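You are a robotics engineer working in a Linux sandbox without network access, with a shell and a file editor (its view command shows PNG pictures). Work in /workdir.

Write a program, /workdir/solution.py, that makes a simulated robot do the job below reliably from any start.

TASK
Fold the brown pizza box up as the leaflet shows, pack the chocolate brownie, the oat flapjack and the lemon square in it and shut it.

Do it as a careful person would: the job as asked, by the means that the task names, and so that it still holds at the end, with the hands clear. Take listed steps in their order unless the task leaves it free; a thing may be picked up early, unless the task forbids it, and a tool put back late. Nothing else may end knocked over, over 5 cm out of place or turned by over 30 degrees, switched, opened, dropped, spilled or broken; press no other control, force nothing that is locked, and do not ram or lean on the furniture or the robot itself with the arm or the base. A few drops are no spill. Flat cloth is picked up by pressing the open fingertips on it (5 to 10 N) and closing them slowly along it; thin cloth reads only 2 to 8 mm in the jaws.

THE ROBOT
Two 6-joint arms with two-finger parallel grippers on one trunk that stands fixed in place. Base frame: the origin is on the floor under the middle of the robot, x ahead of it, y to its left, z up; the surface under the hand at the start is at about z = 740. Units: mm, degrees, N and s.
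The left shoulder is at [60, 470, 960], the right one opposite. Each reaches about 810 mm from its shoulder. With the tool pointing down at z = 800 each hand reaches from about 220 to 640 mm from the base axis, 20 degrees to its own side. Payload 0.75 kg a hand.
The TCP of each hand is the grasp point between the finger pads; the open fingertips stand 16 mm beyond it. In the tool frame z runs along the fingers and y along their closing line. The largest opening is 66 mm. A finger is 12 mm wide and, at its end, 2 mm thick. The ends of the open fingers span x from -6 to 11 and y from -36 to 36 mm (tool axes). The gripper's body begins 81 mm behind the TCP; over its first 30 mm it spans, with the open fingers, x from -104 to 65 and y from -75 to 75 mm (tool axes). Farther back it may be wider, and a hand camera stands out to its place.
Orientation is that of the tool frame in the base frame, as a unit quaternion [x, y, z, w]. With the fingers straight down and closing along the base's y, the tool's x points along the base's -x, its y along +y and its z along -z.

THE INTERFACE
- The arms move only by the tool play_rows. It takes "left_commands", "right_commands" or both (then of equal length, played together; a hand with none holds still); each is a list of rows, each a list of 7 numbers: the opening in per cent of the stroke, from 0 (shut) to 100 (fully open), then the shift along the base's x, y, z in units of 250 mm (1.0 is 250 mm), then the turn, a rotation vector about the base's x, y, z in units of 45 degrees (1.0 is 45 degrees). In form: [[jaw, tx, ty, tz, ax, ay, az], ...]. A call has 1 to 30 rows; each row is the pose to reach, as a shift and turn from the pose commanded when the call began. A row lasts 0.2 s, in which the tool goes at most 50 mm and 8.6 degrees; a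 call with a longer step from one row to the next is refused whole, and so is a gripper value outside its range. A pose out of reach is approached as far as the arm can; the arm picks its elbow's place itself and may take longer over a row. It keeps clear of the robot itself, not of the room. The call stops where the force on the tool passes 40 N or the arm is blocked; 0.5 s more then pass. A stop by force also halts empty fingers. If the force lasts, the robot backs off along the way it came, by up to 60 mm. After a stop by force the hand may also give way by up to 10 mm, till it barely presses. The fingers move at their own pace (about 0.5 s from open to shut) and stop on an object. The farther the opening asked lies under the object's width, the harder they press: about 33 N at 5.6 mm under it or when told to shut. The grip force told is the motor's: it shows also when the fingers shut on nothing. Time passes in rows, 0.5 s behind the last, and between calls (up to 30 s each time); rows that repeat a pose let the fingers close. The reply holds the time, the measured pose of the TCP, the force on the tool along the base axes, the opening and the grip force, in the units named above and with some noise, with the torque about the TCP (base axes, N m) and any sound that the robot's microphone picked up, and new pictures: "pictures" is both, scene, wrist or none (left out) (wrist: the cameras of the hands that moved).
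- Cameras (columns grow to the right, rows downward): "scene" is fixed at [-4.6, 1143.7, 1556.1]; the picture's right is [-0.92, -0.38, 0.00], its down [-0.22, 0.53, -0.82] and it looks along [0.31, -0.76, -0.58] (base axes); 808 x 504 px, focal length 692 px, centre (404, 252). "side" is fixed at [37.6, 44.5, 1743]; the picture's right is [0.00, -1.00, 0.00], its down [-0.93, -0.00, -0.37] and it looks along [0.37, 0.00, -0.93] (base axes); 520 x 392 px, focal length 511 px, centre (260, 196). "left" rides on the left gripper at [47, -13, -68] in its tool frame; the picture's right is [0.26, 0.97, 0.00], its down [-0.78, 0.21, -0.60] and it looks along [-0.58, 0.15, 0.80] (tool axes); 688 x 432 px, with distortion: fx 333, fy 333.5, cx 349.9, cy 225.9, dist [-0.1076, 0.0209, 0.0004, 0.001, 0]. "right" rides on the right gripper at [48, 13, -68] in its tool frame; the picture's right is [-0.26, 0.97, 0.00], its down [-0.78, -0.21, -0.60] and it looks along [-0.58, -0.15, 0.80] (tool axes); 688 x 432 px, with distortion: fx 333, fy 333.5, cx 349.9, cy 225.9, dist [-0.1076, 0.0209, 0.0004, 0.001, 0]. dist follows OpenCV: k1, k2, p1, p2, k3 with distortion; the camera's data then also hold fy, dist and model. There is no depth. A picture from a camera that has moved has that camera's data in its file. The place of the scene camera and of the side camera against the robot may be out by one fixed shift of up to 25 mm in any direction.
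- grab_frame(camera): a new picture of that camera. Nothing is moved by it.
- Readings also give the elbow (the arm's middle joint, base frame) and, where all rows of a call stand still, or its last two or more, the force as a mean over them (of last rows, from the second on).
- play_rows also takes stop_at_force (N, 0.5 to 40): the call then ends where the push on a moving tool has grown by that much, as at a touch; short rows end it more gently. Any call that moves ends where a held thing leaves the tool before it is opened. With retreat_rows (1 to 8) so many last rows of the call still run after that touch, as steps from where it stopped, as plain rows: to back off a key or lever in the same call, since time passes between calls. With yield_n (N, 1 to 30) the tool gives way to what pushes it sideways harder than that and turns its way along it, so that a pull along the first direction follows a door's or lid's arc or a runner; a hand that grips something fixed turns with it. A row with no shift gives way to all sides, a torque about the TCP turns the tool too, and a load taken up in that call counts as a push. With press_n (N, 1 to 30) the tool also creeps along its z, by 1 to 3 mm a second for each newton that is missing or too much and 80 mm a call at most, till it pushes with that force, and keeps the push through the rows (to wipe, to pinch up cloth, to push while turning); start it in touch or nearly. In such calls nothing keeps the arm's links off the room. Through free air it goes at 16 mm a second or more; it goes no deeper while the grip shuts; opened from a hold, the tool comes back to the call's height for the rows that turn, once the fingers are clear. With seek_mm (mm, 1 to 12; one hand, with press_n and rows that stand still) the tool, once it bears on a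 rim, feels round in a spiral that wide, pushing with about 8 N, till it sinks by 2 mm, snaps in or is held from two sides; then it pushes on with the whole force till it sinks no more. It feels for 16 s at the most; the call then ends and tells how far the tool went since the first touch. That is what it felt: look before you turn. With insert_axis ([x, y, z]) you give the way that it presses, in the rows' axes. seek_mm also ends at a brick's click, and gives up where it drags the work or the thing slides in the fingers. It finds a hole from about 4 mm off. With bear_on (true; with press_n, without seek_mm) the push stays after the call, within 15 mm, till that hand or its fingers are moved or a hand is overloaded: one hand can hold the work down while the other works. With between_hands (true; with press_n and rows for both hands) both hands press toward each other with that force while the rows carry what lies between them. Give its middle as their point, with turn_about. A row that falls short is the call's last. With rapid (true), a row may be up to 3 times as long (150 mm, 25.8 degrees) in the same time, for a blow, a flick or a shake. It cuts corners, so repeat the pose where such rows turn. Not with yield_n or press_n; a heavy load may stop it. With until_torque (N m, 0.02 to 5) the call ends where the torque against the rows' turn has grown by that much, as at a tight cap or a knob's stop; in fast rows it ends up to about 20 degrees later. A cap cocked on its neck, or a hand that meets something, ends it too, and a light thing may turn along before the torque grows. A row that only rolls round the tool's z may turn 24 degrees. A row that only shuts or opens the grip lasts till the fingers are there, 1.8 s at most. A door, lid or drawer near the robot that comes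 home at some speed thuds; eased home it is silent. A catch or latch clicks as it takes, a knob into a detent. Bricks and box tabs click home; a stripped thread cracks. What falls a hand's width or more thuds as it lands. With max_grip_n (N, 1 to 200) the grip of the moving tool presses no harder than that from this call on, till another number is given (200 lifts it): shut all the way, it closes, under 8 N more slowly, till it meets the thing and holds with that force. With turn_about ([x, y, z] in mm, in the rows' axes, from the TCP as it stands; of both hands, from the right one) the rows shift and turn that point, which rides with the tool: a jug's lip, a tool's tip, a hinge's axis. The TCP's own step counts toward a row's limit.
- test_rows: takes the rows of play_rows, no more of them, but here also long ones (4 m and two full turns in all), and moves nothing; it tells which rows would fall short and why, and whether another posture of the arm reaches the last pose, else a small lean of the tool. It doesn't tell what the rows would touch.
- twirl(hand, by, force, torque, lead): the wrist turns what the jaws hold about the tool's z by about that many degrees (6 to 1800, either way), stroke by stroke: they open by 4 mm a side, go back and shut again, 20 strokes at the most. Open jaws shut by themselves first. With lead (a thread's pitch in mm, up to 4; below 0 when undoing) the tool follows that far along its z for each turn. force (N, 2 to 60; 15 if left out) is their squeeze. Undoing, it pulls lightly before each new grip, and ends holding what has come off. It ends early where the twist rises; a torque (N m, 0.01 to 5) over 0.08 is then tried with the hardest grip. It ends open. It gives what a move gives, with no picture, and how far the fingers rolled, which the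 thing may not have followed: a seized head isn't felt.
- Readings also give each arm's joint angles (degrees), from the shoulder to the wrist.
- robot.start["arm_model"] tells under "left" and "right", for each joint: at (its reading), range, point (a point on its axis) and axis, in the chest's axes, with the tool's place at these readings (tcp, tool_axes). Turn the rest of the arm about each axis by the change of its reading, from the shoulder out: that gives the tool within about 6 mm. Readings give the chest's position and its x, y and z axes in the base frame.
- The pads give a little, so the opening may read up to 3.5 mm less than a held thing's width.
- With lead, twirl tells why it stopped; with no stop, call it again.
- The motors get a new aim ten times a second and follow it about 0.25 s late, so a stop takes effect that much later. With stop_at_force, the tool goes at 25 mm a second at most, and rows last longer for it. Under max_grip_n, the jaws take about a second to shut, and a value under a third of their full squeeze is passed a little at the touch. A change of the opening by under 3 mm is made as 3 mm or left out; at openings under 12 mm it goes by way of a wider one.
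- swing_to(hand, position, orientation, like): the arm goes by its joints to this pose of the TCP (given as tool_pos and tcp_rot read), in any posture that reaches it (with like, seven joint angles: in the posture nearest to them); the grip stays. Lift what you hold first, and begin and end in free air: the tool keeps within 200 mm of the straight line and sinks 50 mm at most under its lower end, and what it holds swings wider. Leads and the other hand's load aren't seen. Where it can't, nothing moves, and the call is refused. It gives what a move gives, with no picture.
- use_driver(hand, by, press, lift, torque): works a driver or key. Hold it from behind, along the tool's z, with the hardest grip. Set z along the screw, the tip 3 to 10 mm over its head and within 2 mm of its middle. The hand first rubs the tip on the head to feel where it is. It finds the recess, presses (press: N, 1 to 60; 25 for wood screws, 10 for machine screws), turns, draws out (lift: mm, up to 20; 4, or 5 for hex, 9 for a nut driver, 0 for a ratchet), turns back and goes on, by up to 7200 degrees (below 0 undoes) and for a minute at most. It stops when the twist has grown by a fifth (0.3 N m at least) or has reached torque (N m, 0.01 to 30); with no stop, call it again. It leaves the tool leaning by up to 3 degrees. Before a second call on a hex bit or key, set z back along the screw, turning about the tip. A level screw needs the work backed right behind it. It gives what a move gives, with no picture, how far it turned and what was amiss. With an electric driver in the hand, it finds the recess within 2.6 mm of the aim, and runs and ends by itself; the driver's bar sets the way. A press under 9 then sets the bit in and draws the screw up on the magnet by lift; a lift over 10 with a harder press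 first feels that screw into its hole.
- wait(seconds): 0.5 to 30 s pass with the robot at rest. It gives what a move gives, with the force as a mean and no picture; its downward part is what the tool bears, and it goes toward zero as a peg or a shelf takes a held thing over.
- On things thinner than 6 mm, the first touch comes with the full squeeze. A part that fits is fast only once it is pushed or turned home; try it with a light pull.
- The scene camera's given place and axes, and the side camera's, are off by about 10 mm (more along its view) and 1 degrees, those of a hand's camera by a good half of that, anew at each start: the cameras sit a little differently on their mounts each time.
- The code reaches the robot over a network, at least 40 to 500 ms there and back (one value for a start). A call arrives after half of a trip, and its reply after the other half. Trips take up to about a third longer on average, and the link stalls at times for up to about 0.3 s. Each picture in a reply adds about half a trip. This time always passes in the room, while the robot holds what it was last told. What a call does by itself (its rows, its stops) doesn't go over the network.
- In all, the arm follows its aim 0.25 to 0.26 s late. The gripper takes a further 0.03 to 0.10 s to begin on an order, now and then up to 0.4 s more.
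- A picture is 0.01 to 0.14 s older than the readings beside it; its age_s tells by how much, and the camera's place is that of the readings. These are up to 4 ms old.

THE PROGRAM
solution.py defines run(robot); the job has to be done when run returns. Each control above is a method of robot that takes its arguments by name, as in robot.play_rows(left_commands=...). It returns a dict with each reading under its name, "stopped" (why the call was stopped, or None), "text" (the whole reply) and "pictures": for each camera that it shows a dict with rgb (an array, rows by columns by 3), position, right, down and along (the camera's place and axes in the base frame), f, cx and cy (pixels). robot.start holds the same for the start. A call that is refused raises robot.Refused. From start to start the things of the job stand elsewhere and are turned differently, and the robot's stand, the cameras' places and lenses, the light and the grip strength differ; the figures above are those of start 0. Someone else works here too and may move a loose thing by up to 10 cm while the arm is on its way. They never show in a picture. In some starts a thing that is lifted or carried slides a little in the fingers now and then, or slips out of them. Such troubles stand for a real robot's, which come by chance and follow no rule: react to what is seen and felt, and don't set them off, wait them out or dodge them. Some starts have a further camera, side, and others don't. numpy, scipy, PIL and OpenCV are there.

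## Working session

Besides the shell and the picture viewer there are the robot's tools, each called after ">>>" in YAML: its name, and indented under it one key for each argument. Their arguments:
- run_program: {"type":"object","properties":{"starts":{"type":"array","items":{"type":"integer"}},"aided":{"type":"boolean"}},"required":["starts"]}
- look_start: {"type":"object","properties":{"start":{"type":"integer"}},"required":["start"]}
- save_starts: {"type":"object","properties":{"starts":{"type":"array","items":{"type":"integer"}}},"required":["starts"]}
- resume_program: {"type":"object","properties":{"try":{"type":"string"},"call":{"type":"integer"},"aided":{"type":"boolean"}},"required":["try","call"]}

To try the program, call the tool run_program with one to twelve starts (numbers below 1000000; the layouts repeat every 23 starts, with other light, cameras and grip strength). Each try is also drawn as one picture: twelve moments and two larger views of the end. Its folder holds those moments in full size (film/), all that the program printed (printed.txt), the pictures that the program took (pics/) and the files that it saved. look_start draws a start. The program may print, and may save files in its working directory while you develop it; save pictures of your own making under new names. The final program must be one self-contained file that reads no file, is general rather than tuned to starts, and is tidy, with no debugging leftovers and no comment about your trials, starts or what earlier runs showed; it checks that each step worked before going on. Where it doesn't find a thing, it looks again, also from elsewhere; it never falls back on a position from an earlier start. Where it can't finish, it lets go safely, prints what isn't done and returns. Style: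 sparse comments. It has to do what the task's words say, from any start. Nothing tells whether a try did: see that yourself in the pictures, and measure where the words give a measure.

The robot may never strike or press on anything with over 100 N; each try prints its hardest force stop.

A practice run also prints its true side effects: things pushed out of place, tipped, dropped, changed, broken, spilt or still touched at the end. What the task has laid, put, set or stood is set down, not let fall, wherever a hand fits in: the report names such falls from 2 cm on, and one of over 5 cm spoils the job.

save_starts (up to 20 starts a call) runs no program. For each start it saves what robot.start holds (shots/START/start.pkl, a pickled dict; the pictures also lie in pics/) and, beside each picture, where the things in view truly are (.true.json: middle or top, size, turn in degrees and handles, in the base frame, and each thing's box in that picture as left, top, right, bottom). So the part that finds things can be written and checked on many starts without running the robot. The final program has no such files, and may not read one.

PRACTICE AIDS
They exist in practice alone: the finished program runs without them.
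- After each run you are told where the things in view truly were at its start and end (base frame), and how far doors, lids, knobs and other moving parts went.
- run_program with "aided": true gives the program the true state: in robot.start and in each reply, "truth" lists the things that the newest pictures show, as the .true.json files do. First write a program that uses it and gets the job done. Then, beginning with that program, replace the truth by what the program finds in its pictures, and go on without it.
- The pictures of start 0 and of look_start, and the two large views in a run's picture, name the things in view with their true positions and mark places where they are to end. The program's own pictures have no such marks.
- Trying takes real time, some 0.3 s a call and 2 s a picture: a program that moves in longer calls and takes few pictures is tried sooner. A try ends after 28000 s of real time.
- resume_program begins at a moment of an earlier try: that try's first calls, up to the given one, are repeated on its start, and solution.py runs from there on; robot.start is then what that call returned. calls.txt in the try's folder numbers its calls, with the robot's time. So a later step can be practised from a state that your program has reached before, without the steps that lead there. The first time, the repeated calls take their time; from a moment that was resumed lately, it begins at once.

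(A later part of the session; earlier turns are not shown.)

```bash
cd /workdir; cat src/core.py src/box.py
```

```text
import re
from collections import namedtuple
from contextlib import suppress
from functools import cache
from itertools import combinations, product

import numpy as np
import cv2
from scipy.optimize import least_squares, minimize
from scipy.spatial.transform import Rotation as Rot

X, Y, Z = np.eye(3)
ORIGIN = np.zeros(3)
TABLE = 740.0
JOINTS = [0, 1, 3, 4, 5, 6]
STIFF = np.array([1.2, 4.6, 6.0, 1.2, 2.0, 0.5])


class Trouble(Exception):
    pass


def vec(*a):
    return np.array(a, float)


def unit(v):
    return np.asarray(v, float) / np.linalg.norm(v)


def spin(w):
    return cv2.Rodrigues(np.radians(np.asarray(w, float)))[0]


def turn(axis, deg):
    return spin(unit(axis) * deg)


def rotvec(R):
    return Rot.from_matrix(R).as_rotvec(degrees=True)


def frame(z, y):
    z = unit(z)
    y = unit(y - z * (y @ z))
    return np.c_[np.cross(y, z), y, z]


class Arm:
    def __init__(self, rig, name):
        self.rig, self.name = rig, name
        start = rig.robot.start
        m = start['arm_model'][name]
        chest = vec(0, 0, round(start['chest position'][2], -1))
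        self.q0 = np.array(m['at'])[JOINTS]
        self.range = np.array(m['range'])[JOINTS]
        self.points = np.array(m['point'])[JOINTS] + chest
        self.axes = np.array([unit(a) for a in np.array(m['axis'])[JOINTS]])
        self.p0 = np.array(m['tcp']) + chest
        self.R0 = Rot.from_matrix(np.array(m['tool_axes']).T).as_matrix()
        R = Rot.from_quat(start[name + '_tcp_rot']).as_matrix()
        eye, axes = camera_pose(start['pictures'][name])
        self.mount = (eye - start[name + '_tool_pos']) @ R, R.T @ axes
        self.error = np.zeros(15)
        self.jaw, self.laden, self.adrift = 66.0, False, True
        self.slip = np.zeros(6)
        self.push = np.zeros(3)
        self.cmd = self.q = None

    @property
    def offset(self):
        return self.error[:6]

    @property
    def shift(self):
        return self.error[6:9]

    def camera(self, q, error):
        """The camera's true pose, given the errors of the joints, of the shoulder's place and of the camera's mount."""
        p, R, _, _ = self.chain(q + error[:6])
        return p + error[6:9] + R @ (self.mount[0] + error[9:12]), R @ spin(error[12:]) @ self.mount[1]

    def chain(self, q):
        R, t = np.eye(3), np.zeros(3)
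        P, A = np.zeros((6, 3)), np.zeros((6, 3))
        for i in range(6):
            P[i], A[i] = R @ self.points[i] + t, R @ self.axes[i]
            Q = spin(A[i] * (q[i] - self.q0[i]))
            R, t = Q @ R, Q @ (t - P[i]) + P[i]
        return R @ self.p0 + t, R @ self.R0, P, A

    def solve(self, p, R, q):
        q = np.array(q, float)
        for _ in range(30):
            p1, R1, P, A = self.chain(q)
            e = np.r_[p - p1, 3.5 * rotvec(R @ R1.T)]
            if np.abs(e).max() < 0.02:
                break
            J = np.r_[np.cross(A, p1 - P).T * np.pi / 180, 3.5 * A.T]
            d = J.T @ np.linalg.solve(J @ J.T + 0.002 * np.eye(6), e)
            q = np.clip(q + d * min(1, 25 / np.abs(d).max()), *self.range.T)
        return q, np.linalg.norm(e)

    def read(self, reply=None):
        r = reply or self.rig.last
        R = Rot.from_quat(r[self.name + '_tcp_rot']).as_matrix()
        q = np.array(r[self.name + '_joint angles'])[JOINTS]
        return self.solve(np.array(r[self.name + '_tool_pos']), R, q)[0]

    def pose(self):
        p, R, _, _ = self.chain(self.read() + self.offset)
        return p + self.shift, R

    def at(self, point):
        p, R = self.pose()
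        return p + R @ point

    def width(self):
        return self.rig.last[self.name + '_grip_width']

    def force(self):
        return np.array(self.rig.last[self.name + '_force'])

    def squeeze(self):
        return self.rig.last[self.name + '_grasp_force']

    def lead(self, q, slip, push):
        """How far the motors' aims must lie beyond the joints, against weight, friction and a push."""
        p, R, P, A = self.chain(q)
        mass = p - 110 * R[:, 2]
        sag = np.zeros(6)
        sag[1] = (np.cross(A[1], mass - P[1])[2] + np.cross(A[1], P[2] - P[1])[2]) / 800
        sag[2] = np.cross(A[2], mass - P[2])[2] / 600
        friction = vec(0.14, 0.05 + 0.75 * abs(sag[1]), 0.37, 0.2, 0.2, 0.17)
        return sag + friction * slip + self.strain(q, push)

    def strain(self, q, push):
        p, R, P, A = self.chain(q)
        return np.cross(A, p + 16 * R[:, 2] - P) @ push / 1000 / STIFF

    def sync(self):
        """Makes the commanded pose a known one, which after a stop it is only roughly; needs free air."""
        if self.adrift or np.linalg.norm(self.pose()[0] - self.aim()[0]) > 12:
            p, R, _, _ = self.chain(self.read())
            p = p + 8 * Z
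            self.rig.note(self.rig.robot.swing_to(hand=self.name, position=list(p), orientation=list(Rot.from_matrix(R).as_quat()),
                                                  like=list(self.rig.last[self.name + '_joint angles'])))
            self.cmd, self.q, self.adrift = (p, R), self.read() + self.offset, False
            self.slip, self.push = np.zeros(6), np.zeros(3)

    def aim(self, point=ORIGIN):
        p, R, _, _ = self.chain(self.q)
        return p + self.shift + R @ point, R

    def spans(self, p, R, spare=0):
        return np.linalg.norm(p - self.shift - 200 * R[:, 2] - self.points[1]) < 603 - spare

    def posture(self, p, R):
        """The joints for a pose, with the elbow up and the wrist not flipped; None if there are none."""
        if not self.spans(p, R):
            return None
        p = p - self.shift
        d = p - 200 * R[:, 2] - self.points[1]
        q = vec(-np.degrees(np.arctan2(d[1], d[0])), 20, 70, 0, 70, 0)
        S = self.chain(q)[1].T @ R
        q[5] = (np.degrees(np.arctan2(S[0, 1] - S[1, 0], S[0, 0] + S[1, 1])) + 180) % 360 - 180
        q, miss = self.solve(p, R, q)
        return q if miss < 0.5 and q[4] > 0 else None

    def ease(self, poses):
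        """The least room, in degrees, that the joints have along these poses; below 0 if the arm can't follow."""
        q = self.posture(*poses[0][:2])
        if q is None:
            return -1
        room = 90
        for p, R, *_ in poses:
            q1, miss = self.solve(p - self.shift, R, q)
            if miss > 0.5 or not self.spans(p, R) or np.abs(q1 - q).max() > 70:
                return -1
            q = q1
            room = min(room, *(q - self.range[:, 0] - 3), *(self.range[:, 1] - q - 3), 2 * q[4] - 16)
        return room

    def go(self, p, R, point=ORIGIN, jaw=None, **options):
        """Goes by the joints, through free air."""
        self.sync()
        q = self.posture(p - R @ point, R)
        if q is None:
            raise Trouble(f'the {self.name} hand cannot reach {p.round()}')
        n = int(np.abs((q - self.q) / (4, 4, 5, 7, 6, 7.5)).max()) + 2
        steps = [(self.q + (q - self.q) * t, ORIGIN, self.jaw if jaw is None else jaw) for t in np.arange(1, n + 1) / n]
        return self.follow(steps, **options)

    def move(self, *goals, speed=35.0, rate=7.0, point=ORIGIN, push=ORIGIN, jaw=None, rest=0, **options):
        """Takes a point of the tool along true poses (p, R[, push[, jaw]]); speed and rate count per row."""
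        (p, R), f, q = self.aim(point), self.push, self.q
        jaw = self.jaw if jaw is None else jaw
        steps = []
        for goal in goals:
            p1, R1 = goal[0], R if goal[1] is None else goal[1]
            f1 = goal[2] if len(goal) > 2 else push
            j0, jaw = jaw, goal[3] if len(goal) > 3 else jaw
            w = rotvec(R1 @ R.T)
            n = int(np.ceil(max(1e-3, np.linalg.norm(p1 - p) / speed, np.linalg.norm(w) / rate, np.linalg.norm(f1 - f) / 3)))
            for t in np.arange(1, n + 1) / n:
                Rt = spin(w * t) @ R
                q, miss = self.solve(p + (p1 - p) * t - Rt @ point - self.shift, Rt, q)
                if miss > 2:
                    raise Trouble(f'the {self.name} hand cannot reach {p1.round()}')
                steps.append((q, f + (f1 - f) * t, j0 + (jaw - j0) * t))
            p, R, f = p1, R1, f1
        return self.follow(steps + steps[-1:] * rest, **options)

    def follow(self, steps, **options):
        poses = []
        for q, push, jaw in steps:
            self.slip = np.clip(self.slip + (q - self.q + self.strain(q, push - self.push)) / 0.15, -1, 1)
            self.q, self.push = q, push
            poses.append((*self.chain(q - self.offset + self.lead(q, self.slip, self.push))[:2], jaw))
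        return self.play(poses, **options)

    def play(self, poses, pictures='none', **options):
        p, R = self.cmd
        rows = []
        for p1, R1, jaw in poses:
            w = rotvec(R1 @ R.T)
            n = int(np.ceil(max(1e-3, np.linalg.norm(p1 - p) / 49, np.linalg.norm(w) / 8.4)))
            rows += [(p + (p1 - p) * k / n, spin(w * k / n) @ R, jaw) for k in range(1, n + 1)]
            p, R = p1, R1
        while rows:
            p, R = self.cmd
            part = rows[:30]
            commands = [[float(np.clip(j / 0.66, 0, 100)), *((a - p) / 250), *(rotvec(B @ R.T) / 45)] for a, B, j in part]
            reply = self.rig.note(self.rig.robot.play_rows(
                **{self.name + '_commands': commands}, pictures=pictures if len(rows) <= 30 else 'none', **options))
            self.cmd, self.jaw, stop = part[-1][:2], part[-1][2], reply['stopped']
            if stop:
                self.adrift = True
                self.other().restore()
            if stop and 'left the tool' in stop and not self.laden:
                self.cmd = self.chain(self.read())[:2]
                return self.play(rows[int(re.search(r'row (\d+)', stop)[1]) - 1:], pictures, **options)
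            short = [v for k, v in reply.items() if 'out of reach' in k]
            if stop or short:
                self.cmd, self.q, self.push, self.adrift = self.chain(self.read())[:2], self.read() + self.offset, ORIGIN, True
                raise Trouble(f'the {self.name} hand was stopped: {stop or short[0]}')
            rows = rows[30:]
        return reply

    def facing(self, p, toward=0, aside=0, roll=0):
        """The tool at p, tipped toward its shoulder and aside; at no roll the camera is on the shoulder's side."""
        out = unit((p - self.points[1]) * (1, 1, 0))
        across = np.cross(Z, out)
        return spin(aside * out - toward * across) @ frame(-Z, across) @ turn(Z, roll)

    def snap(self):
        self.sync()
        reply = self.grip(66, rows=1, pictures='wrist')
        return self.read(), reply['pictures'][self.name]

    def view(self, shot=None):
        q, picture = shot or self.snap()
        return View(picture, *self.camera(q, self.error), self.name)

    def gaze(self, target, R, height):
        """Brings the camera to where the target shows between the fingers, or as near to there as the arm gets."""
        ray = R @ self.mount[1] @ vec(0, -0.25, 1)
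        ideal = target + ray * height / min(ray[2], -0.6) - R @ self.mount[0]
        ideal[2] = max(ideal[2], TABLE + height - 90)
        home = vec(380, 0.55 * self.points[1][1], ideal[2])
        for t in np.arange(0, 1.01, 0.1):
            p = ideal + t * (home - ideal)
            p[0] = np.clip(p[0], 310, 570)
            if self.ease([(p, R)]) > 0:
                self.go(p, R, jaw=66)
                return True
        return False

    def park(self):
        p = vec(340, 0.8 * self.points[1][1], TABLE + 280)
        self.go(p, self.facing(p), jaw=66)

    def other(self):
        return self.rig.left if self is self.rig.right else self.rig.right

    def restore(self):
        """A stop makes both hands' commanded poses the measured ones; this takes up the former one again."""
        aim, self.cmd, self.adrift = self.cmd, self.chain(self.read())[:2], True
        self.play([(*aim, self.jaw)])

    def grip(self, jaw, rows=2, **options):
        return self.play([(*self.cmd, jaw)] * rows, **options)


class Rig:
    def __init__(self, robot):
        self.robot, self.last, self.clicks = robot, robot.start, 0
        self.arms = self.left, self.right = Arm(self, 'left'), Arm(self, 'right')

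    def note(self, reply):
        if 'left_tool_pos' in reply:
            self.last = reply
        self.clicks += sum(line.count('click') for line in reply['text'].splitlines() if line.startswith('heard'))
        return reply

    def wait(self, seconds):
        self.note(self.robot.wait(seconds=seconds))


CARD = 3.0


def blank():
    """Each panel's parent, a point of its crease, its outward direction and its outline, all as the blank lies flat."""
    def both(half):
        return half + [(-x, y) for x, y in half[::-1]]

    parts = {
        'base': (None, (0, 0), (0, 0), both([(84, -89), (84, 89)])),
        'front': ('base', (0, -89), (0, -1), both([(84.3, -137), (84.3, -89)])),
        'top': ('front', (0, -137), (0, -1), both([(81, -144), (81, -137)])),
        'inner': ('top', (0, -144), (0, -1), both([(78, -190.8), (81, -144)])),
        'back': ('base', (0, 89), (0, 1), both([(84, 89), (84, 137)])),
        'lid': ('back', (0, 137), (0, 1), both([(80, 137), (80, 305)])),
        'flap': ('lid', (0, 305), (0, 1), both([(74.3, 305), (63, 344)])),
    }
    for name, s in (('left', -1), ('right', 1)):
        for part, parent, hinge, out, line in (
                (' side', 'base', (84, 0), (1, 0), [(84, -85.7), (132, -85.7), (132, 85.7), (84, 85.7)]),
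                (' tab', 'inner', (46, -190.8), (0, -1), [(30, -193.7), (62, -193.7), (62, -190.8), (30, -190.8)]),
                (' front ear', name + ' side', (108, -85.7), (0, -1), [(87, -145.5), (120, -145.5), (130, -127.5), (130, -85.7), (87, -85.7)]),
                (' back ear', name + ' side', (108, 85.7), (0, 1), [(87, 85.7), (130, 85.7), (130, 119.5), (120.3, 140), (87, 140)]),
                (' wing', 'lid', (80, 221), (1, 0), [(80, 141), (93, 147.4), (106.2, 160.8), (114.2, 175), (119.2, 185.5), (119.2, 282), (80, 297)])):
            parts[name + part] = parent, (s * hinge[0], hinge[1]), (s * out[0], out[1]), [(s * x, y) for x, y in line[::s]]
    return {name: Panel(*part) for name, part in parts.items()}


class Panel:
    def __init__(self, parent, hinge, out, outline):
        self.parent, self.hinge, self.out = parent, vec(*hinge, CARD / 2), vec(*out, 0)
        a = np.array([(*p, 0) for p in outline], float)
        b = np.roll(a, -1, 0)
        sides = np.array([unit(n) for n in np.cross(b - a, Z)])
        self.corners = np.r_[a, a + CARD * Z]
        self.normals, self.levels = np.r_[sides, [Z, -Z]], np.r_[(sides * a).sum(1), CARD, 0]
        # Points along the edges, each with the normals of the cut side and of the face that meet there.
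        rim = [(p + t * (q - p) + CARD * Z * (face > 0), n, face * Z) for p, q, n in zip(a, b, sides) for face in (1, -1)
               for count in [int(np.linalg.norm(q - p) / 5)] for t in (np.arange(count) + 0.5) / max(count, 1)]
        self.rim, self.cut, self.face = np.transpose(rim, (1, 0, 2))


PANELS = blank()


class Box:
    def __init__(self, x, y, yaw, angle=None):
        self.x, self.y, self.yaw = x, y, yaw
        self.angle = dict(angle or dict.fromkeys(PANELS, 0.0))

    @property
    def R(self):
        return turn(Z, self.yaw)

    def __call__(self, *p):
        return vec(self.x, self.y, TABLE) + self.R @ vec(*p)

    def local(self, p):
        return (p - self(0, 0, 0)) @ self.R

    def bent(self, angles):
        return Box(self.x, self.y, self.yaw, {**self.angle, **angles})

    def moved(self, x, y, yaw):
        return Box(x, y, yaw, self.angle)

    def frames(self):
        out = {'base': (self.R, self(0, 0, 0))}
        for name, panel in PANELS.items():
            if panel.parent:
                R, t = out[panel.parent]
                Q = turn(np.cross(panel.out, Z), self.angle[name])
                out[name] = R @ Q, t + R @ (panel.hinge - Q @ panel.hinge)
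        return out

    def on(self, name, p):
        """Where a point of a panel is, given as the blank lies flat."""
        R, t = self.frames()[name]
        return R @ p + t

    def corners(self):
        return [PANELS[name].corners @ R.T + t for name, (R, t) in self.frames().items()]

    def footprint(self):
        """Points of the edges that are near the table, in the box's own axes."""
        points = np.concatenate([self.local(PANELS[name].rim[::3] @ R.T + t) for name, (R, t) in self.frames().items()])
        return points[points[:, 2] < 35]

    def cast(self, eye, points):
        """How far along the rays from the eye to the points each panel is met; 1 is at the point."""
        depths = []
        for name, (R, t) in self.frames().items():
            panel = PANELS[name]
            slope = (points - eye) @ R @ panel.normals.T
            reach = (panel.levels - panel.normals @ ((eye - t) @ R)) / np.where(abs(slope) < 1e-9, 1e-9, slope)
            enter, leave = np.where(slope <= -1e-9, reach, 0).max(1), np.where(slope > -1e-9, reach, 9).min(1)
            depths.append(np.where(enter < leave, enter, np.inf))
        return np.array(depths)

    def contour(self, eye):
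        """The edges that show from the eye: points, outward normals, panels, widths of the cut side, and whether no card is behind."""
        found = []
        for i, (name, (R, t)) in enumerate(self.frames().items()):
            panel = PANELS[name]
            ray = panel.rim - (eye - t) @ R
            a, b = (ray * panel.cut).sum(1)[:, None], (ray * panel.face).sum(1)[:, None]
            normal = (abs(b) * panel.cut + abs(a) * panel.face) / np.hypot(a, b)
            cut = CARD * (a < 0) * abs(a) / np.hypot(a, b)
            found.append(np.c_[panel.rim @ R.T + t, normal @ R.T, np.full(len(ray), i), cut][a[:, 0] * b[:, 0] < 0])
        found = np.concatenate(found)
        P, N, which, cut = found[:, :3], found[:, 3:6], found[:, 6].astype(int), found[:, 7]
        far = np.linalg.norm(P - eye, axis=1)
        own, near, wide = (self.cast(eye, P + d * N) for d in (-0.3, 1.0, 4.0))
        behind = (np.minimum(near, wide).min(0) - 1) * far
        keep = (own.argmin(0) == which) & (behind > 7)
        return (P - 0.3 * cut[:, None] * N)[keep], N[keep], which[keep], cut[keep], np.isinf(behind[keep])


def carried(name):
    """The numbers of the panels that turn with this one."""
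    names = [name]
    for other, panel in PANELS.items():
        if panel.parent in names:
            names.append(other)
    return [list(PANELS).index(n) for n in names]
```

```bash
cd /workdir; cat src/see.py src/cake.py
```

```text
FINGERS = [[(0, 120), (232, 102), (235, 165), (112, 432), (0, 432)], [(455, 160), (688, 242), (688, 432), (462, 432), (430, 205)]]
BROWN = 0.17


def camera_pose(picture):
    return np.array(picture['position'], float), Rot.from_matrix(np.c_[picture['right'], picture['down'], picture['along']]).as_matrix()


class View:
    """A picture, and where its camera stood; hand names the gripper whose open fingers are in it."""

    def __init__(self, picture, p, R, hand=None):
        self.p, self.R = p, R
        self.focal, self.centre = vec(picture['f'], picture.get('fy', picture['f'])), vec(picture['cx'], picture['cy'])
        self.dist = picture.get('dist', (0,) * 5)
        self.rgb = cv2.GaussianBlur(picture['rgb'].astype(np.float32), (0, 0), 0.8)
        red, green, blue = cv2.split(self.rgb + 10)
        self.tint, self.redness, self.warmth, self.light = np.log(red / blue), np.log(red / green), red - blue, np.log(green)
        # Overexposed card is warmer than it shows.
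        self.tint += 0.1 * np.clip((red - 255) / 10, 0, 1) * np.clip((255 - blue) / 15, 0, 1)
        self.open = np.ones(red.shape, np.float32)
        for finger in FINGERS if hand else ():
            cv2.fillPoly(self.open, [np.int32([(u if hand == 'left' else 695 - u, v) for u, v in finger])], 0)
        dark = cv2.morphologyEx(np.uint8(self.rgb.max(2) < 0.36 * np.percentile(self.rgb.max(2), 95)), cv2.MORPH_OPEN, np.ones((5, 5)))
        self.clear = self.open * (1 - cv2.dilate(dark, np.ones((7, 7))))

    def project(self, P):
        Q = (P - self.p) @ self.R
        x, y = (Q[..., i] / np.maximum(Q[..., 2], 1) for i in (0, 1))
        k1, k2, p1, p2, k3 = self.dist
        r = x * x + y * y
        g = 1 + r * (k1 + r * (k2 + r * k3))
        uv = np.stack([x * g + 2 * p1 * x * y + p2 * (r + 2 * x * x), y * g + p1 * (r + 2 * y * y) + 2 * p2 * x * y], -1)
        return np.where((r > 3)[..., None], -9, uv * self.focal + self.centre - 0.5).astype(np.float32)

    def sample(self, P, *layers):
        """The layers' values at a two-dimensional array of points; 0 outside the picture."""
        uv = self.project(P)
        return [cv2.remap(layer, uv, None, cv2.INTER_LINEAR) for layer in layers]

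    def edges(self, box, reach):
        """Looks across the box's expected edges for the real ones, up to reach mm away."""
        P, N, which, cut, free = box.contour(self.p)
        uv = self.project(np.array([P, P + N]))
        pixel = 1 / np.clip(np.linalg.norm(uv[1] - uv[0], axis=1), 0.05, 20)
        step = np.maximum(0.7 * pixel, reach / 15)
        offset = step[:, None] * np.arange(-19, 20)
        warmth, tint, light, clear, opened = self.sample(
            P[:, None] + offset[..., None] * N[:, None], self.warmth, self.tint, self.light, self.clear, self.open)

        def drop(a):
            return a[:, 1:-5] + a[:, 2:-4] - a[:, 4:-2] - a[:, 5:-1]

        outline = drop(warmth) / 60 * (tint[:, :-6] > BROWN) * (tint[:, :-6] - tint[:, 6:] > 0.12) * (np.minimum(clear[:, :-6], clear[:, 6:]) > 0.99)
        inner = abs(drop(light)) / 0.25 * (np.minimum(tint[:, :-6], tint[:, 6:]) > BROWN) * (np.minimum(opened[:, :-6], opened[:, 6:]) > 0.99)
        strength = np.where(free[:, None], outline, inner)
        best = (strength * (abs(offset[:, 3:-3]) < (reach + 0.7 * pixel)[:, None]))[:, 1:-1].argmax(1) + 1
        rows = np.arange(len(P))
        a, b, c = (strength[rows, best + i] for i in (-1, 0, 1))
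        miss = offset[rows, best + 3] + step * np.clip(0.5 * (a - c) / np.minimum(a - 2 * b + c, -1e-6), -0.5, 0.5)
        shown = np.where(free, clear[:, 15:24].min(1), opened[:, 15:24].min(1)) > 0.99
        found = (b > 0.5) & (b >= np.maximum(a, c)) & (abs(miss) < reach + pixel)
        return Edges(P, N, which, free, miss, np.hypot(0.6 * pixel, 0.3 + 0.2 * cut), shown, found)


Edges = namedtuple('Edges', 'points normals which free miss noise shown found')


def fit(box, views, creases=(), reaches=(16, 10, 6, 4, 2.5, 2), firm=(0.6, 0.12), slack=(20, 10), skip=()):
    """Moves the box, the named creases and, as far as firm lets them, the cameras onto the edges in the views.

    Each crease comes with the doubt about its angle. Returns the box, the share of its outline that was met,
    and the information matrix of the unknowns.
    """
    box, count = box.bent({}), 3 + len(creases)
    spread = np.r_[slack[0], slack[0], slack[1], [creases[name] for name in creases], np.tile(np.repeat(firm, 3), len(views))]
    total = np.zeros(len(spread))
    for reach in reaches:
        frames, rows, misses, noises, shown = box.frames(), [], [], [], 0
        for i, view in enumerate(views):
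            e = view.edges(box, reach)
            use = e.found & (e.free | (reach < 3)) & ~np.isin(e.which, skip)
            P, N = e.points[use], e.normals[use]
            J = np.zeros((len(P), len(spread)))
            J[:, :2], J[:, 2] = N[:, :2], np.radians(np.cross(P - box(0, 0, 0), N)[:, 2])
            for k, name in enumerate(creases):
                (R, t), panel = frames[name], PANELS[name]
                J[:, 3 + k] = np.radians(np.cross(P - R @ panel.hinge - t, N) @ R @ np.cross(panel.out, Z)) * np.isin(e.which[use], carried(name))
            J[:, count + 6 * i:count + 6 * i + 6] = -np.c_[N, np.radians(np.cross(P - view.p, N))]
            rows.append(J)
            misses.append(e.miss[use])
            noises.append(e.noise[use] * np.where(e.free[use], 1, 3))
            shown += (e.shown & e.free).sum()
        J, miss, noise = np.concatenate(rows), np.concatenate(misses), np.concatenate(noises)
        x = np.zeros(len(spread))
        for scale in reach / np.arange(1.5, 7):
            width = np.hypot(noise, scale)
            weight = 0.2 / width ** 2 / (1 + ((miss - J @ x) / width) ** 2) ** 2
            H = J.T @ (J * weight[:, None]) + np.diag(spread ** -2.0)
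            x = np.linalg.solve(H, J.T @ (weight * miss) - total / spread ** 2)
        total += x
        box.x, box.y, box.yaw = vec(box.x, box.y, box.yaw) + x[:3]
        for name, change in zip(creases, x[3:]):
            box.angle[name] += change
        for view, change in zip(views, x[count:].reshape(-1, 6)):
            view.p, view.R = view.p + change[:3], spin(change[3:]) @ view.R
    met = sum((e.found & e.free & (abs(e.miss) < 3 * e.noise)).sum() for e in (view.edges(box, 3) for view in views))
    return box, met / max(shown, 30), H


def tally(box, views):
    """For each panel, how much of its edges should show and how much of that is found."""
    edges = [view.edges(box, 1.5) for view in views]
    return [sum(np.bincount(e.which, e.shown * np.where(e.free, 1, 0.6) * (e.found | every), len(PANELS)) for e in edges) for every in (True, False)]


def merit(box, views):
    shown, found = tally(box, views)
    return 1.5 * found.sum() - 0.5 * shown.sum()


def scan(box, views, name, low, high):
    """The box with this crease at the angle that brings out the most edges."""
    angle = box.angle[name]
    return max((box.bent({name: a}) for a in np.arange(low, high + 1, 3.0)), key=lambda b: merit(b, views) - 0.03 * abs(b.angle[name] - angle))


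def recognise(guess, views, unsure):
    """The box as the views show it, or None; unsure holds ranges for the creases that may have moved."""
    doubts = {name: 3 for name, angle in guess.angle.items() if angle or name in unsure}
    box, met, H = fit(guess, views, doubts, reaches=(25, 16, 10, 6, 4, 2.5, 2), skip=[i for name in unsure for i in carried(name)])
    if np.linalg.inv(H).diagonal()[:2].max() > 3 ** 2:
        return None
    if unsure:
        fits = []
        for shape in (box, box.bent({name: low for name, (low, _) in unsure.items()}))[:len(unsure)]:
            for name in [name for name in PANELS if name in unsure]:
                shape = scan(shape, views, name, *unsure[name])
            fits += [fit(shape, views, {**doubts, **dict.fromkeys(unsure, doubt)}, reaches=reaches)
                     for doubt, reaches in ((20, (16, 10, 6, 4, 2.5, 2)), (4, (4, 2.5, 2)))]
        box, met, _ = max(fits, key=lambda fitted: merit(fitted[0], views))
    return box if met > 0.85 else None


class Grid:
    """Square cells on a level plane."""

    def __init__(self, centre, half, cell, z=TABLE):
        self.cell, self.low = cell, np.array(centre[:2]) - half
        x, y = (self.low[i] + cell * np.arange(int(2 * np.broadcast_to(half, 2)[i] / cell) + 1) for i in (0, 1))
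        self.points = np.dstack([*np.meshgrid(x, y), np.full((len(y), len(x)), z)])

    def cover(self, shapes, eye=None):
        """The cells that convex bodies hide from the eye, or from straight above."""
        mask = np.zeros(self.points.shape[:2], np.uint8)
        for P in shapes:
            if eye is not None:
                P = eye + (P - eye) * ((eye[2] - self.points[0, 0, 2]) / np.maximum(eye[2] - P[:, 2:], 20))
            cv2.fillConvexPoly(mask, cv2.convexHull(np.int32(8 * (P[:, :2] - self.low) / self.cell)), 1, shift=3)
        return mask


def search(box, views, span, turns):
    """The place, within span mm and so many degrees, at which the box's outline covers the most card."""
    grid, inner = Grid(box(0, 70, 0), 400 + span, 4), Grid(box(0, 70, 0), 400, 4)
    cards = []
    for view in views:
        tint, clear = view.sample(grid.points, view.tint, view.clear)
        cards.append(np.clip((tint - BROWN) * 10, -1, 1) * clear)
    ranked = []
    for yaw in box.yaw + np.arange(-turns, turns + 1, 3):
        shapes = box.moved(box.x, box.y, yaw).corners()
        score = sum(cv2.matchTemplate(card, np.float32(inner.cover(shapes, view.p)), cv2.TM_CCORR) for card, view in zip(cards, views))
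        _, most, _, (i, j) = cv2.minMaxLoc(score)
        ranked.append((most, box.x + 4 * i - span, box.y + 4 * j - span, yaw))
    return box.moved(*max(ranked)[1:])


class Table:
    """Where the table's near edge runs, and how far each place on it is from the other things."""

    def __init__(self, box, views):
        self.grid = grid = Grid((450, 200), (400, 650), 4)
        card, around = (cv2.dilate(grid.cover(box.corners()), np.ones((n, n))) > 0 for n in (5, 25))
        bare, seen = np.zeros((2, *card.shape))
        for view in views:
            tint, clear = view.sample(grid.points, view.tint, view.clear)
            ring = around & ~card & (clear > 0.99)
            if ring.sum() > 300:
                bare += (clear > 0.99) & (abs(tint - np.median(tint[ring])) < 0.08)
                seen += clear > 0.99
        first = cv2.morphologyEx(np.uint8((bare > 0.5 * seen) | card), cv2.MORPH_OPEN, np.ones((9, 9))).argmax(1)
        near = (abs(grid.points[:, 0, 1] - 300) < 350) & ~card[np.arange(len(first)), first]
        self.edge = np.median(grid.points[0, first[near], 0])
        free = (bare > 0.25 * seen) | card | (grid.points[..., 0] < self.edge + 16)
        free = cv2.morphologyEx(np.uint8(free), cv2.MORPH_CLOSE, np.ones((5, 5)))
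        self.gap = grid.cell * (cv2.distanceTransform(free, cv2.DIST_L2, 5) - cv2.distanceTransform(1 - free, cv2.DIST_L2, 5))

    def room(self, box, points):
        """The least gap between points of the box and other things."""
        cells = np.int32(((points @ box.R.T + box(0, 0, 0))[:, :2] - self.grid.low) / self.grid.cell + 0.5)
        i, j = np.clip(cells, 0, np.array(self.gap.shape[::-1]) - 1).T
        return self.gap[j, i].min()


ERRORS = vec(1, 1, 1, 3, 3, 3, 6, 4, 1.5, 4, 4, 4, 0.6, 0.6, 0.6)


def sight(box, view, rough):
    """Where a camera of unknown error stood against the flat blank, and how well that is known; None if it can't tell."""
    seen = search(box, [view], 120, 12) if rough else box
    for first in ((25,), (50, 50, 40, 30, 25), (60, 60, 40, 40, 25))[:3 if rough else 1]:
        seen, met, H = fit(seen, [view], reaches=(*first, 16, 10, 6, 4, 2.5, 2), firm=(20, 8), slack=(1e-3, 1e-3))
        if met > 0.9:
            spread = np.linalg.inv(H[3:, 3:]) + np.diag([0.4] * 3 + [0.07] * 3) ** 2
            return seen.local(view.p), seen.R.T @ view.R, np.linalg.cholesky(np.linalg.inv(spread)).T


def calibrate(box, sights):
    """Finds the blank's place and the arms' errors that explain the sights; tells which share of them agrees."""
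    arms = list(sights)

    def misses(x):
        placed, out = box.moved(*x[:3]), []
        for arm, error in zip(arms, x[3:].reshape(-1, 15)):
            for q, p, R, weight in sights[arm]:
                eye, axes = arm.camera(q, error)
                out.append(weight @ np.r_[placed(*p) - eye, rotvec(placed.R @ R @ axes.T)])
        return np.array(out)

    x = np.r_[box.x, box.y, box.yaw, np.concatenate([arm.error for arm in arms])]
    trust = np.ones((sum(map(len, sights.values())), 1))
    for _ in range(4):
        x = least_squares(lambda x: np.r_[(misses(x) * trust).ravel(), x[3:] / np.tile(ERRORS, len(arms))], x, max_nfev=4).x
        size = np.linalg.norm(misses(x), axis=1, keepdims=True)
        trust = 1 / np.sqrt(1 + (size / max(4, np.median(size))) ** 4)
    for arm, error in zip(arms, x[3:].reshape(-1, 15)):
        arm.error = error
    return box.moved(*x[:3]), np.mean(size < 7)


CAKES = {'chocolate brownie': (46, 46, 20), 'oat flapjack': (70, 34, 19), 'lemon square': (56, 40, 19)}
BOARD = 8.0
GENTLE = 2.5


class Cake:
    def __init__(self, name, p, yaw):
        self.name, self.p, self.yaw, self.size = name, p, yaw, vec(*CAKES[name])

    def corners(self):
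        return self.p + np.array(list(product((-0.5, 0.5), (-0.5, 0.5), (0, 1)))) * self.size @ turn(Z, self.yaw).T

    def hue(self, view):
        return view.redness - 0.25 * view.light if 'brownie' in self.name else view.tint - view.redness

    def rim(self, eye, *gaps):
        """Points so many mm outside of the outline that the cake has from the eye, level with its top."""
        P, top = self.corners(), self.p[2] + self.size[2]
        P = eye + (P - eye) * (eye[2] - top) / (eye[2] - P[:, 2:])
        a = P[cv2.convexHull(np.float32(P[:, :2]), returnPoints=False)[:, 0]]
        rim = np.array([(p + t * (q - p), unit(np.cross(q - p, Z))) for p, q in zip(a, np.roll(a, -1, 0))
                        if np.linalg.norm(q - p) > 25 for t in np.linspace(0.1, 0.9, 12)])
        return np.array([rim[:, 0] + gap * rim[:, 1] for gap in gaps])

    def contrast(self, view, gap):
        hue, opened = view.sample(self.rim(view.p, -gap, -gap / 2, gap / 2, gap), self.hue(view), view.open)
        return (hue[:2] - hue[2:]).mean(0) * (opened.min(0) > 0.99)

    def refined(self, view):
        def moved(x):
            return Cake(self.name, self.p + (*x[:2], 0), self.yaw + 2 * x[2])

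        x = np.zeros(3)
        for gap in (5, 2):
            x = minimize(lambda x: -np.tanh(3 * moved(x).contrast(view, gap)).mean(), x, method='Nelder-Mead',
                         options={'initial_simplex': np.r_[[x], x + gap / 2 * np.eye(3)], 'xatol': 0.1}).x
        return moved(x)

    def likeness(self, view):
        """The share of the outline along which the picture shows this cake's colour ending."""
        contrast = self.contrast(view, 3)
        redness, tint = map(np.median, view.sample(self.rim(view.p, -9), view.redness, view.tint))
        return np.mean(contrast > max(0.05, 0.3 * np.median(contrast))) * (tint > BROWN) * ((redness > 0.44 * tint) == ('brownie' in self.name))

    def settled(self, view, box):
        """The cake put on what it is seen to lie on: the box's floor, the board or the table."""
        tint, clear = view.sample(Grid(self.p, 200, 8).points, view.tint, view.clear)
        around, seen = view.sample(self.rim(view.p, 6, 9), view.tint, view.open)
        board = np.median(around[seen > 0.99]) > np.percentile(tint[clear > 0.99], 15) + 0.1
        z = TABLE + (CARD if abs(box.local(self.p)[:2]).max() < 85 else BOARD * board)
        ray = self.p + self.size[2] / 2 * Z - view.p
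        return Cake(self.name, self.p + ray * (z - self.p[2]) / ray[2], self.yaw).refined(view)

    def inside(self, box):
        """Whether the cake lies on the box's floor, clear of where the lid's wings and flap come down."""
        x, y, _ = box.local(self.corners()).T
        return abs(x).max() < 76.5 and -73 < y.min() and y.max() < 86


def spot(view, name, centre, half, box):
    """The cake, if the view shows it within half mm of the centre; else None."""
    top = TABLE + BOARD + CAKES[name][2]
    grid, patch = Grid(centre, half + 60, 3, top), Grid(centre, 60, 3, top)
    hue, seen = view.sample(grid.points, Cake(name, centre, 0).hue(view), view.open)
    seen *= (box.cast(view.p, grid.points.reshape(-1, 3)).min(0) > 1).reshape(seen.shape)
    scores = []
    for yaw in range(0, 180, 15):
        body = patch.cover([Cake(name, vec(*centre[:2], TABLE + BOARD), yaw).corners()], view.p)
        (n, a, aa), (m, b, bb) = ([cv2.filter2D(seen * hue ** k, -1, np.float32(part / part.sum()), borderType=cv2.BORDER_CONSTANT) for k in range(3)]
                                  for part in (body, cv2.dilate(body, np.ones((7, 7))) - body))
        a, aa, b, bb = a / (n + 1e-3), aa / (n + 1e-3), b / (m + 1e-3), bb / (m + 1e-3)
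        scores.append((a - b) / np.sqrt(abs(aa - a * a) + abs(bb - b * b) + 0.004) * (n > 0.9) * (m > 0.6))
    scores, found = np.array(scores), []
    for _ in range(3):
        k, j, i = np.unravel_index(scores.argmax(), scores.shape)
        if scores[k, j, i] > 0.8:
            found.append(Cake(name, vec(*grid.points[j, i, :2], TABLE + BOARD), 15.0 * k).refined(view).settled(view, box))
        scores[:, max(j - 12, 0):j + 12, max(i - 12, 0):i + 12] = 0
    best = max(found, key=lambda cake: cake.likeness(view), default=None)
    return best if best and best.likeness(view) > (0.68 if 'brownie' in name else 0.8) else None


PAD = vec(3.5, 0, 8)
HOVER = vec(14, 0, -105)
Grasp = namedtuple('Grasp', 'cost arm width heading lean aside')


def grasp_pose(grasp, p, swing=0.0):
    """The tool at a cake whose underside is at p."""
    R = turn(Z, grasp.heading + swing) @ frame(-Z, Y) @ turn(Y, grasp.lean) @ turn(X, grasp.aside)
    rise = 4 + 6 * abs(sin(grasp.lean)) + 8 * cos(grasp.lean) + grasp.width / 2 * abs(sin(grasp.aside))
    return p + rise * Z - R @ PAD, R


def fits(box, cakes, p, R, jaw):
    """Whether the gripper stands clear of the box and the cakes."""
    body = [(x, y, -81) for x in range(-104, 66, 13) for y in range(-75, 76, 15)] + [(x, y, -55) for x in (30, 48, 65) for y in (-35, 0, 35)]
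    fingers = [(x * (8.5 + 0.2 * h) + 2.5, y * (jaw / 2 + 2 + 0.33 * h), 16 - h) for x in (-1, 0, 1) for y in (-1, 1) for h in range(0, 90, 8)]
    points = p + np.array(body + fingers) @ R.T
    x, y, z = box.local(points).T
    walls = (abs(x) < 90) & (abs(y + 1.5) < 94) & ((abs(x) > 79.5) | (abs(y - 2) > 79.5))
    lid = (abs(x) < 90) & (y > 89) & (z < ((y - 89) * sin(box.angle['back']) + 44) / cos(min(box.angle['back'], 80)))
    touching = [(abs((points - cake.p) @ turn(Z, cake.yaw)) < cake.size * (0.5, 0.5, 1) + 2).all(1).any() for cake in cakes]
    return not (lid.any() or (walls & (z < 55)).any() or any(touching))


def grasps(arms, box, cake, others):
    """The ways in which a hand can take the cake, the most upright first."""
    found = []
    for arm, quarter, lean, aside in product(arms, range(4), range(-35, 36, 5), (0, -10, 10)):
        width = cake.size[1 - quarter % 2]
        grasp = Grasp(abs(lean) + 3 * abs(aside) + 40 * (width > 50), arm, width, cake.yaw + 90 * quarter, lean, aside)
        p, R = grasp_pose(grasp, cake.p)
        if (width < 60 and arm.spans(p, R) and fits(box, others, p, R, min(66, width + 20))
                and arm.ease([(p, R), (p + 55 * Z, R), (p + R @ HOVER, R)]) > 3):
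            found.append(grasp)
    return sorted(found, key=lambda grasp: grasp.cost)


def carriage(box, grasp, start, goal, swing):
    """Poses that take a cake from above its place to above the goal, low except over the box's wall."""
    way = [(start + t * (goal - start), t * swing) for t in np.linspace(0, 1, 13)]
    return [grasp_pose(grasp, vec(*p[:2], TABLE + np.interp(abs(box.local(p)[:2]).max(), (140, 175), (61, 36))), a) for p, a in way]


def delivery(box, others, cake, options, goal):
    """The best grasp, and the turn on the way, with which the cake can be set down at the goal."""
    for grasp in options:
        a, b = (p - grasp.arm.points[1] for p in (cake.p, goal))
        natural = np.degrees(np.arctan2(b[1], b[0]) - np.arctan2(a[1], a[0]))
        for swing in natural + np.array(sorted(range(-135, 136, 15), key=abs)):
            p, R = grasp_pose(grasp, goal, swing)
            if (grasp.arm.spans(p + 58 * Z, R, 4) and fits(box, others, p, R, grasp.width + 12) and p[0] > 290
                    and grasp.arm.ease(carriage(box, grasp, cake.p, goal, swing)[::3] + [(p, R)]) > 3):
                return grasp, swing


def packing(arms, box, cakes, names, pull=ORIGIN):
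    """Finds places in the box for the named cakes, each with room for any turn; returns the first one's, with its grasp and turn."""
    lying = [cake for cake in cakes.values() if cake.name not in names]
    radius = {name: np.hypot(*CAKES[name][:2]) / 2 for name in names}
    options = {name: grasps(arms, box, cakes[name], [cake for cake in cakes.values() if cake.name != name]) for name in names}

    @cache
    def gap(p):
        return min([99] + [np.linalg.norm(np.maximum(abs((box(*p, 0) - c.p) @ turn(Z, c.yaw)) - c.size / 2, 0)[:2]) for c in lying])

    @cache
    def plan(name, p):
        return delivery(box, lying, cakes[name], options[name], box(*p, CARD))

    ranked = []
    for places in product(*[list(product(np.linspace(r - 72, 72 - r, 5), np.linspace(r - 68, 77 - r, 5))) for r in radius.values()]):
        chosen = list(zip(names, places))
        room = min([8] + [gap(p) - radius[name] for name, p in chosen]
                   + [np.hypot(p[0] - q[0], p[1] - q[1]) - radius[a] - radius[b] for (a, p), (b, q) in combinations(chosen, 2)])
        if room > 0 and all(plan(*choice) for choice in chosen):
            ranked.append((sum(plan(*choice)[0].cost for choice in chosen) - 3 * room - pull @ box(*places[0], 0), places[0]))
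    if ranked:
        p = min(ranked)[1]
        return box(*p, CARD), *plan(names[0], p)
```

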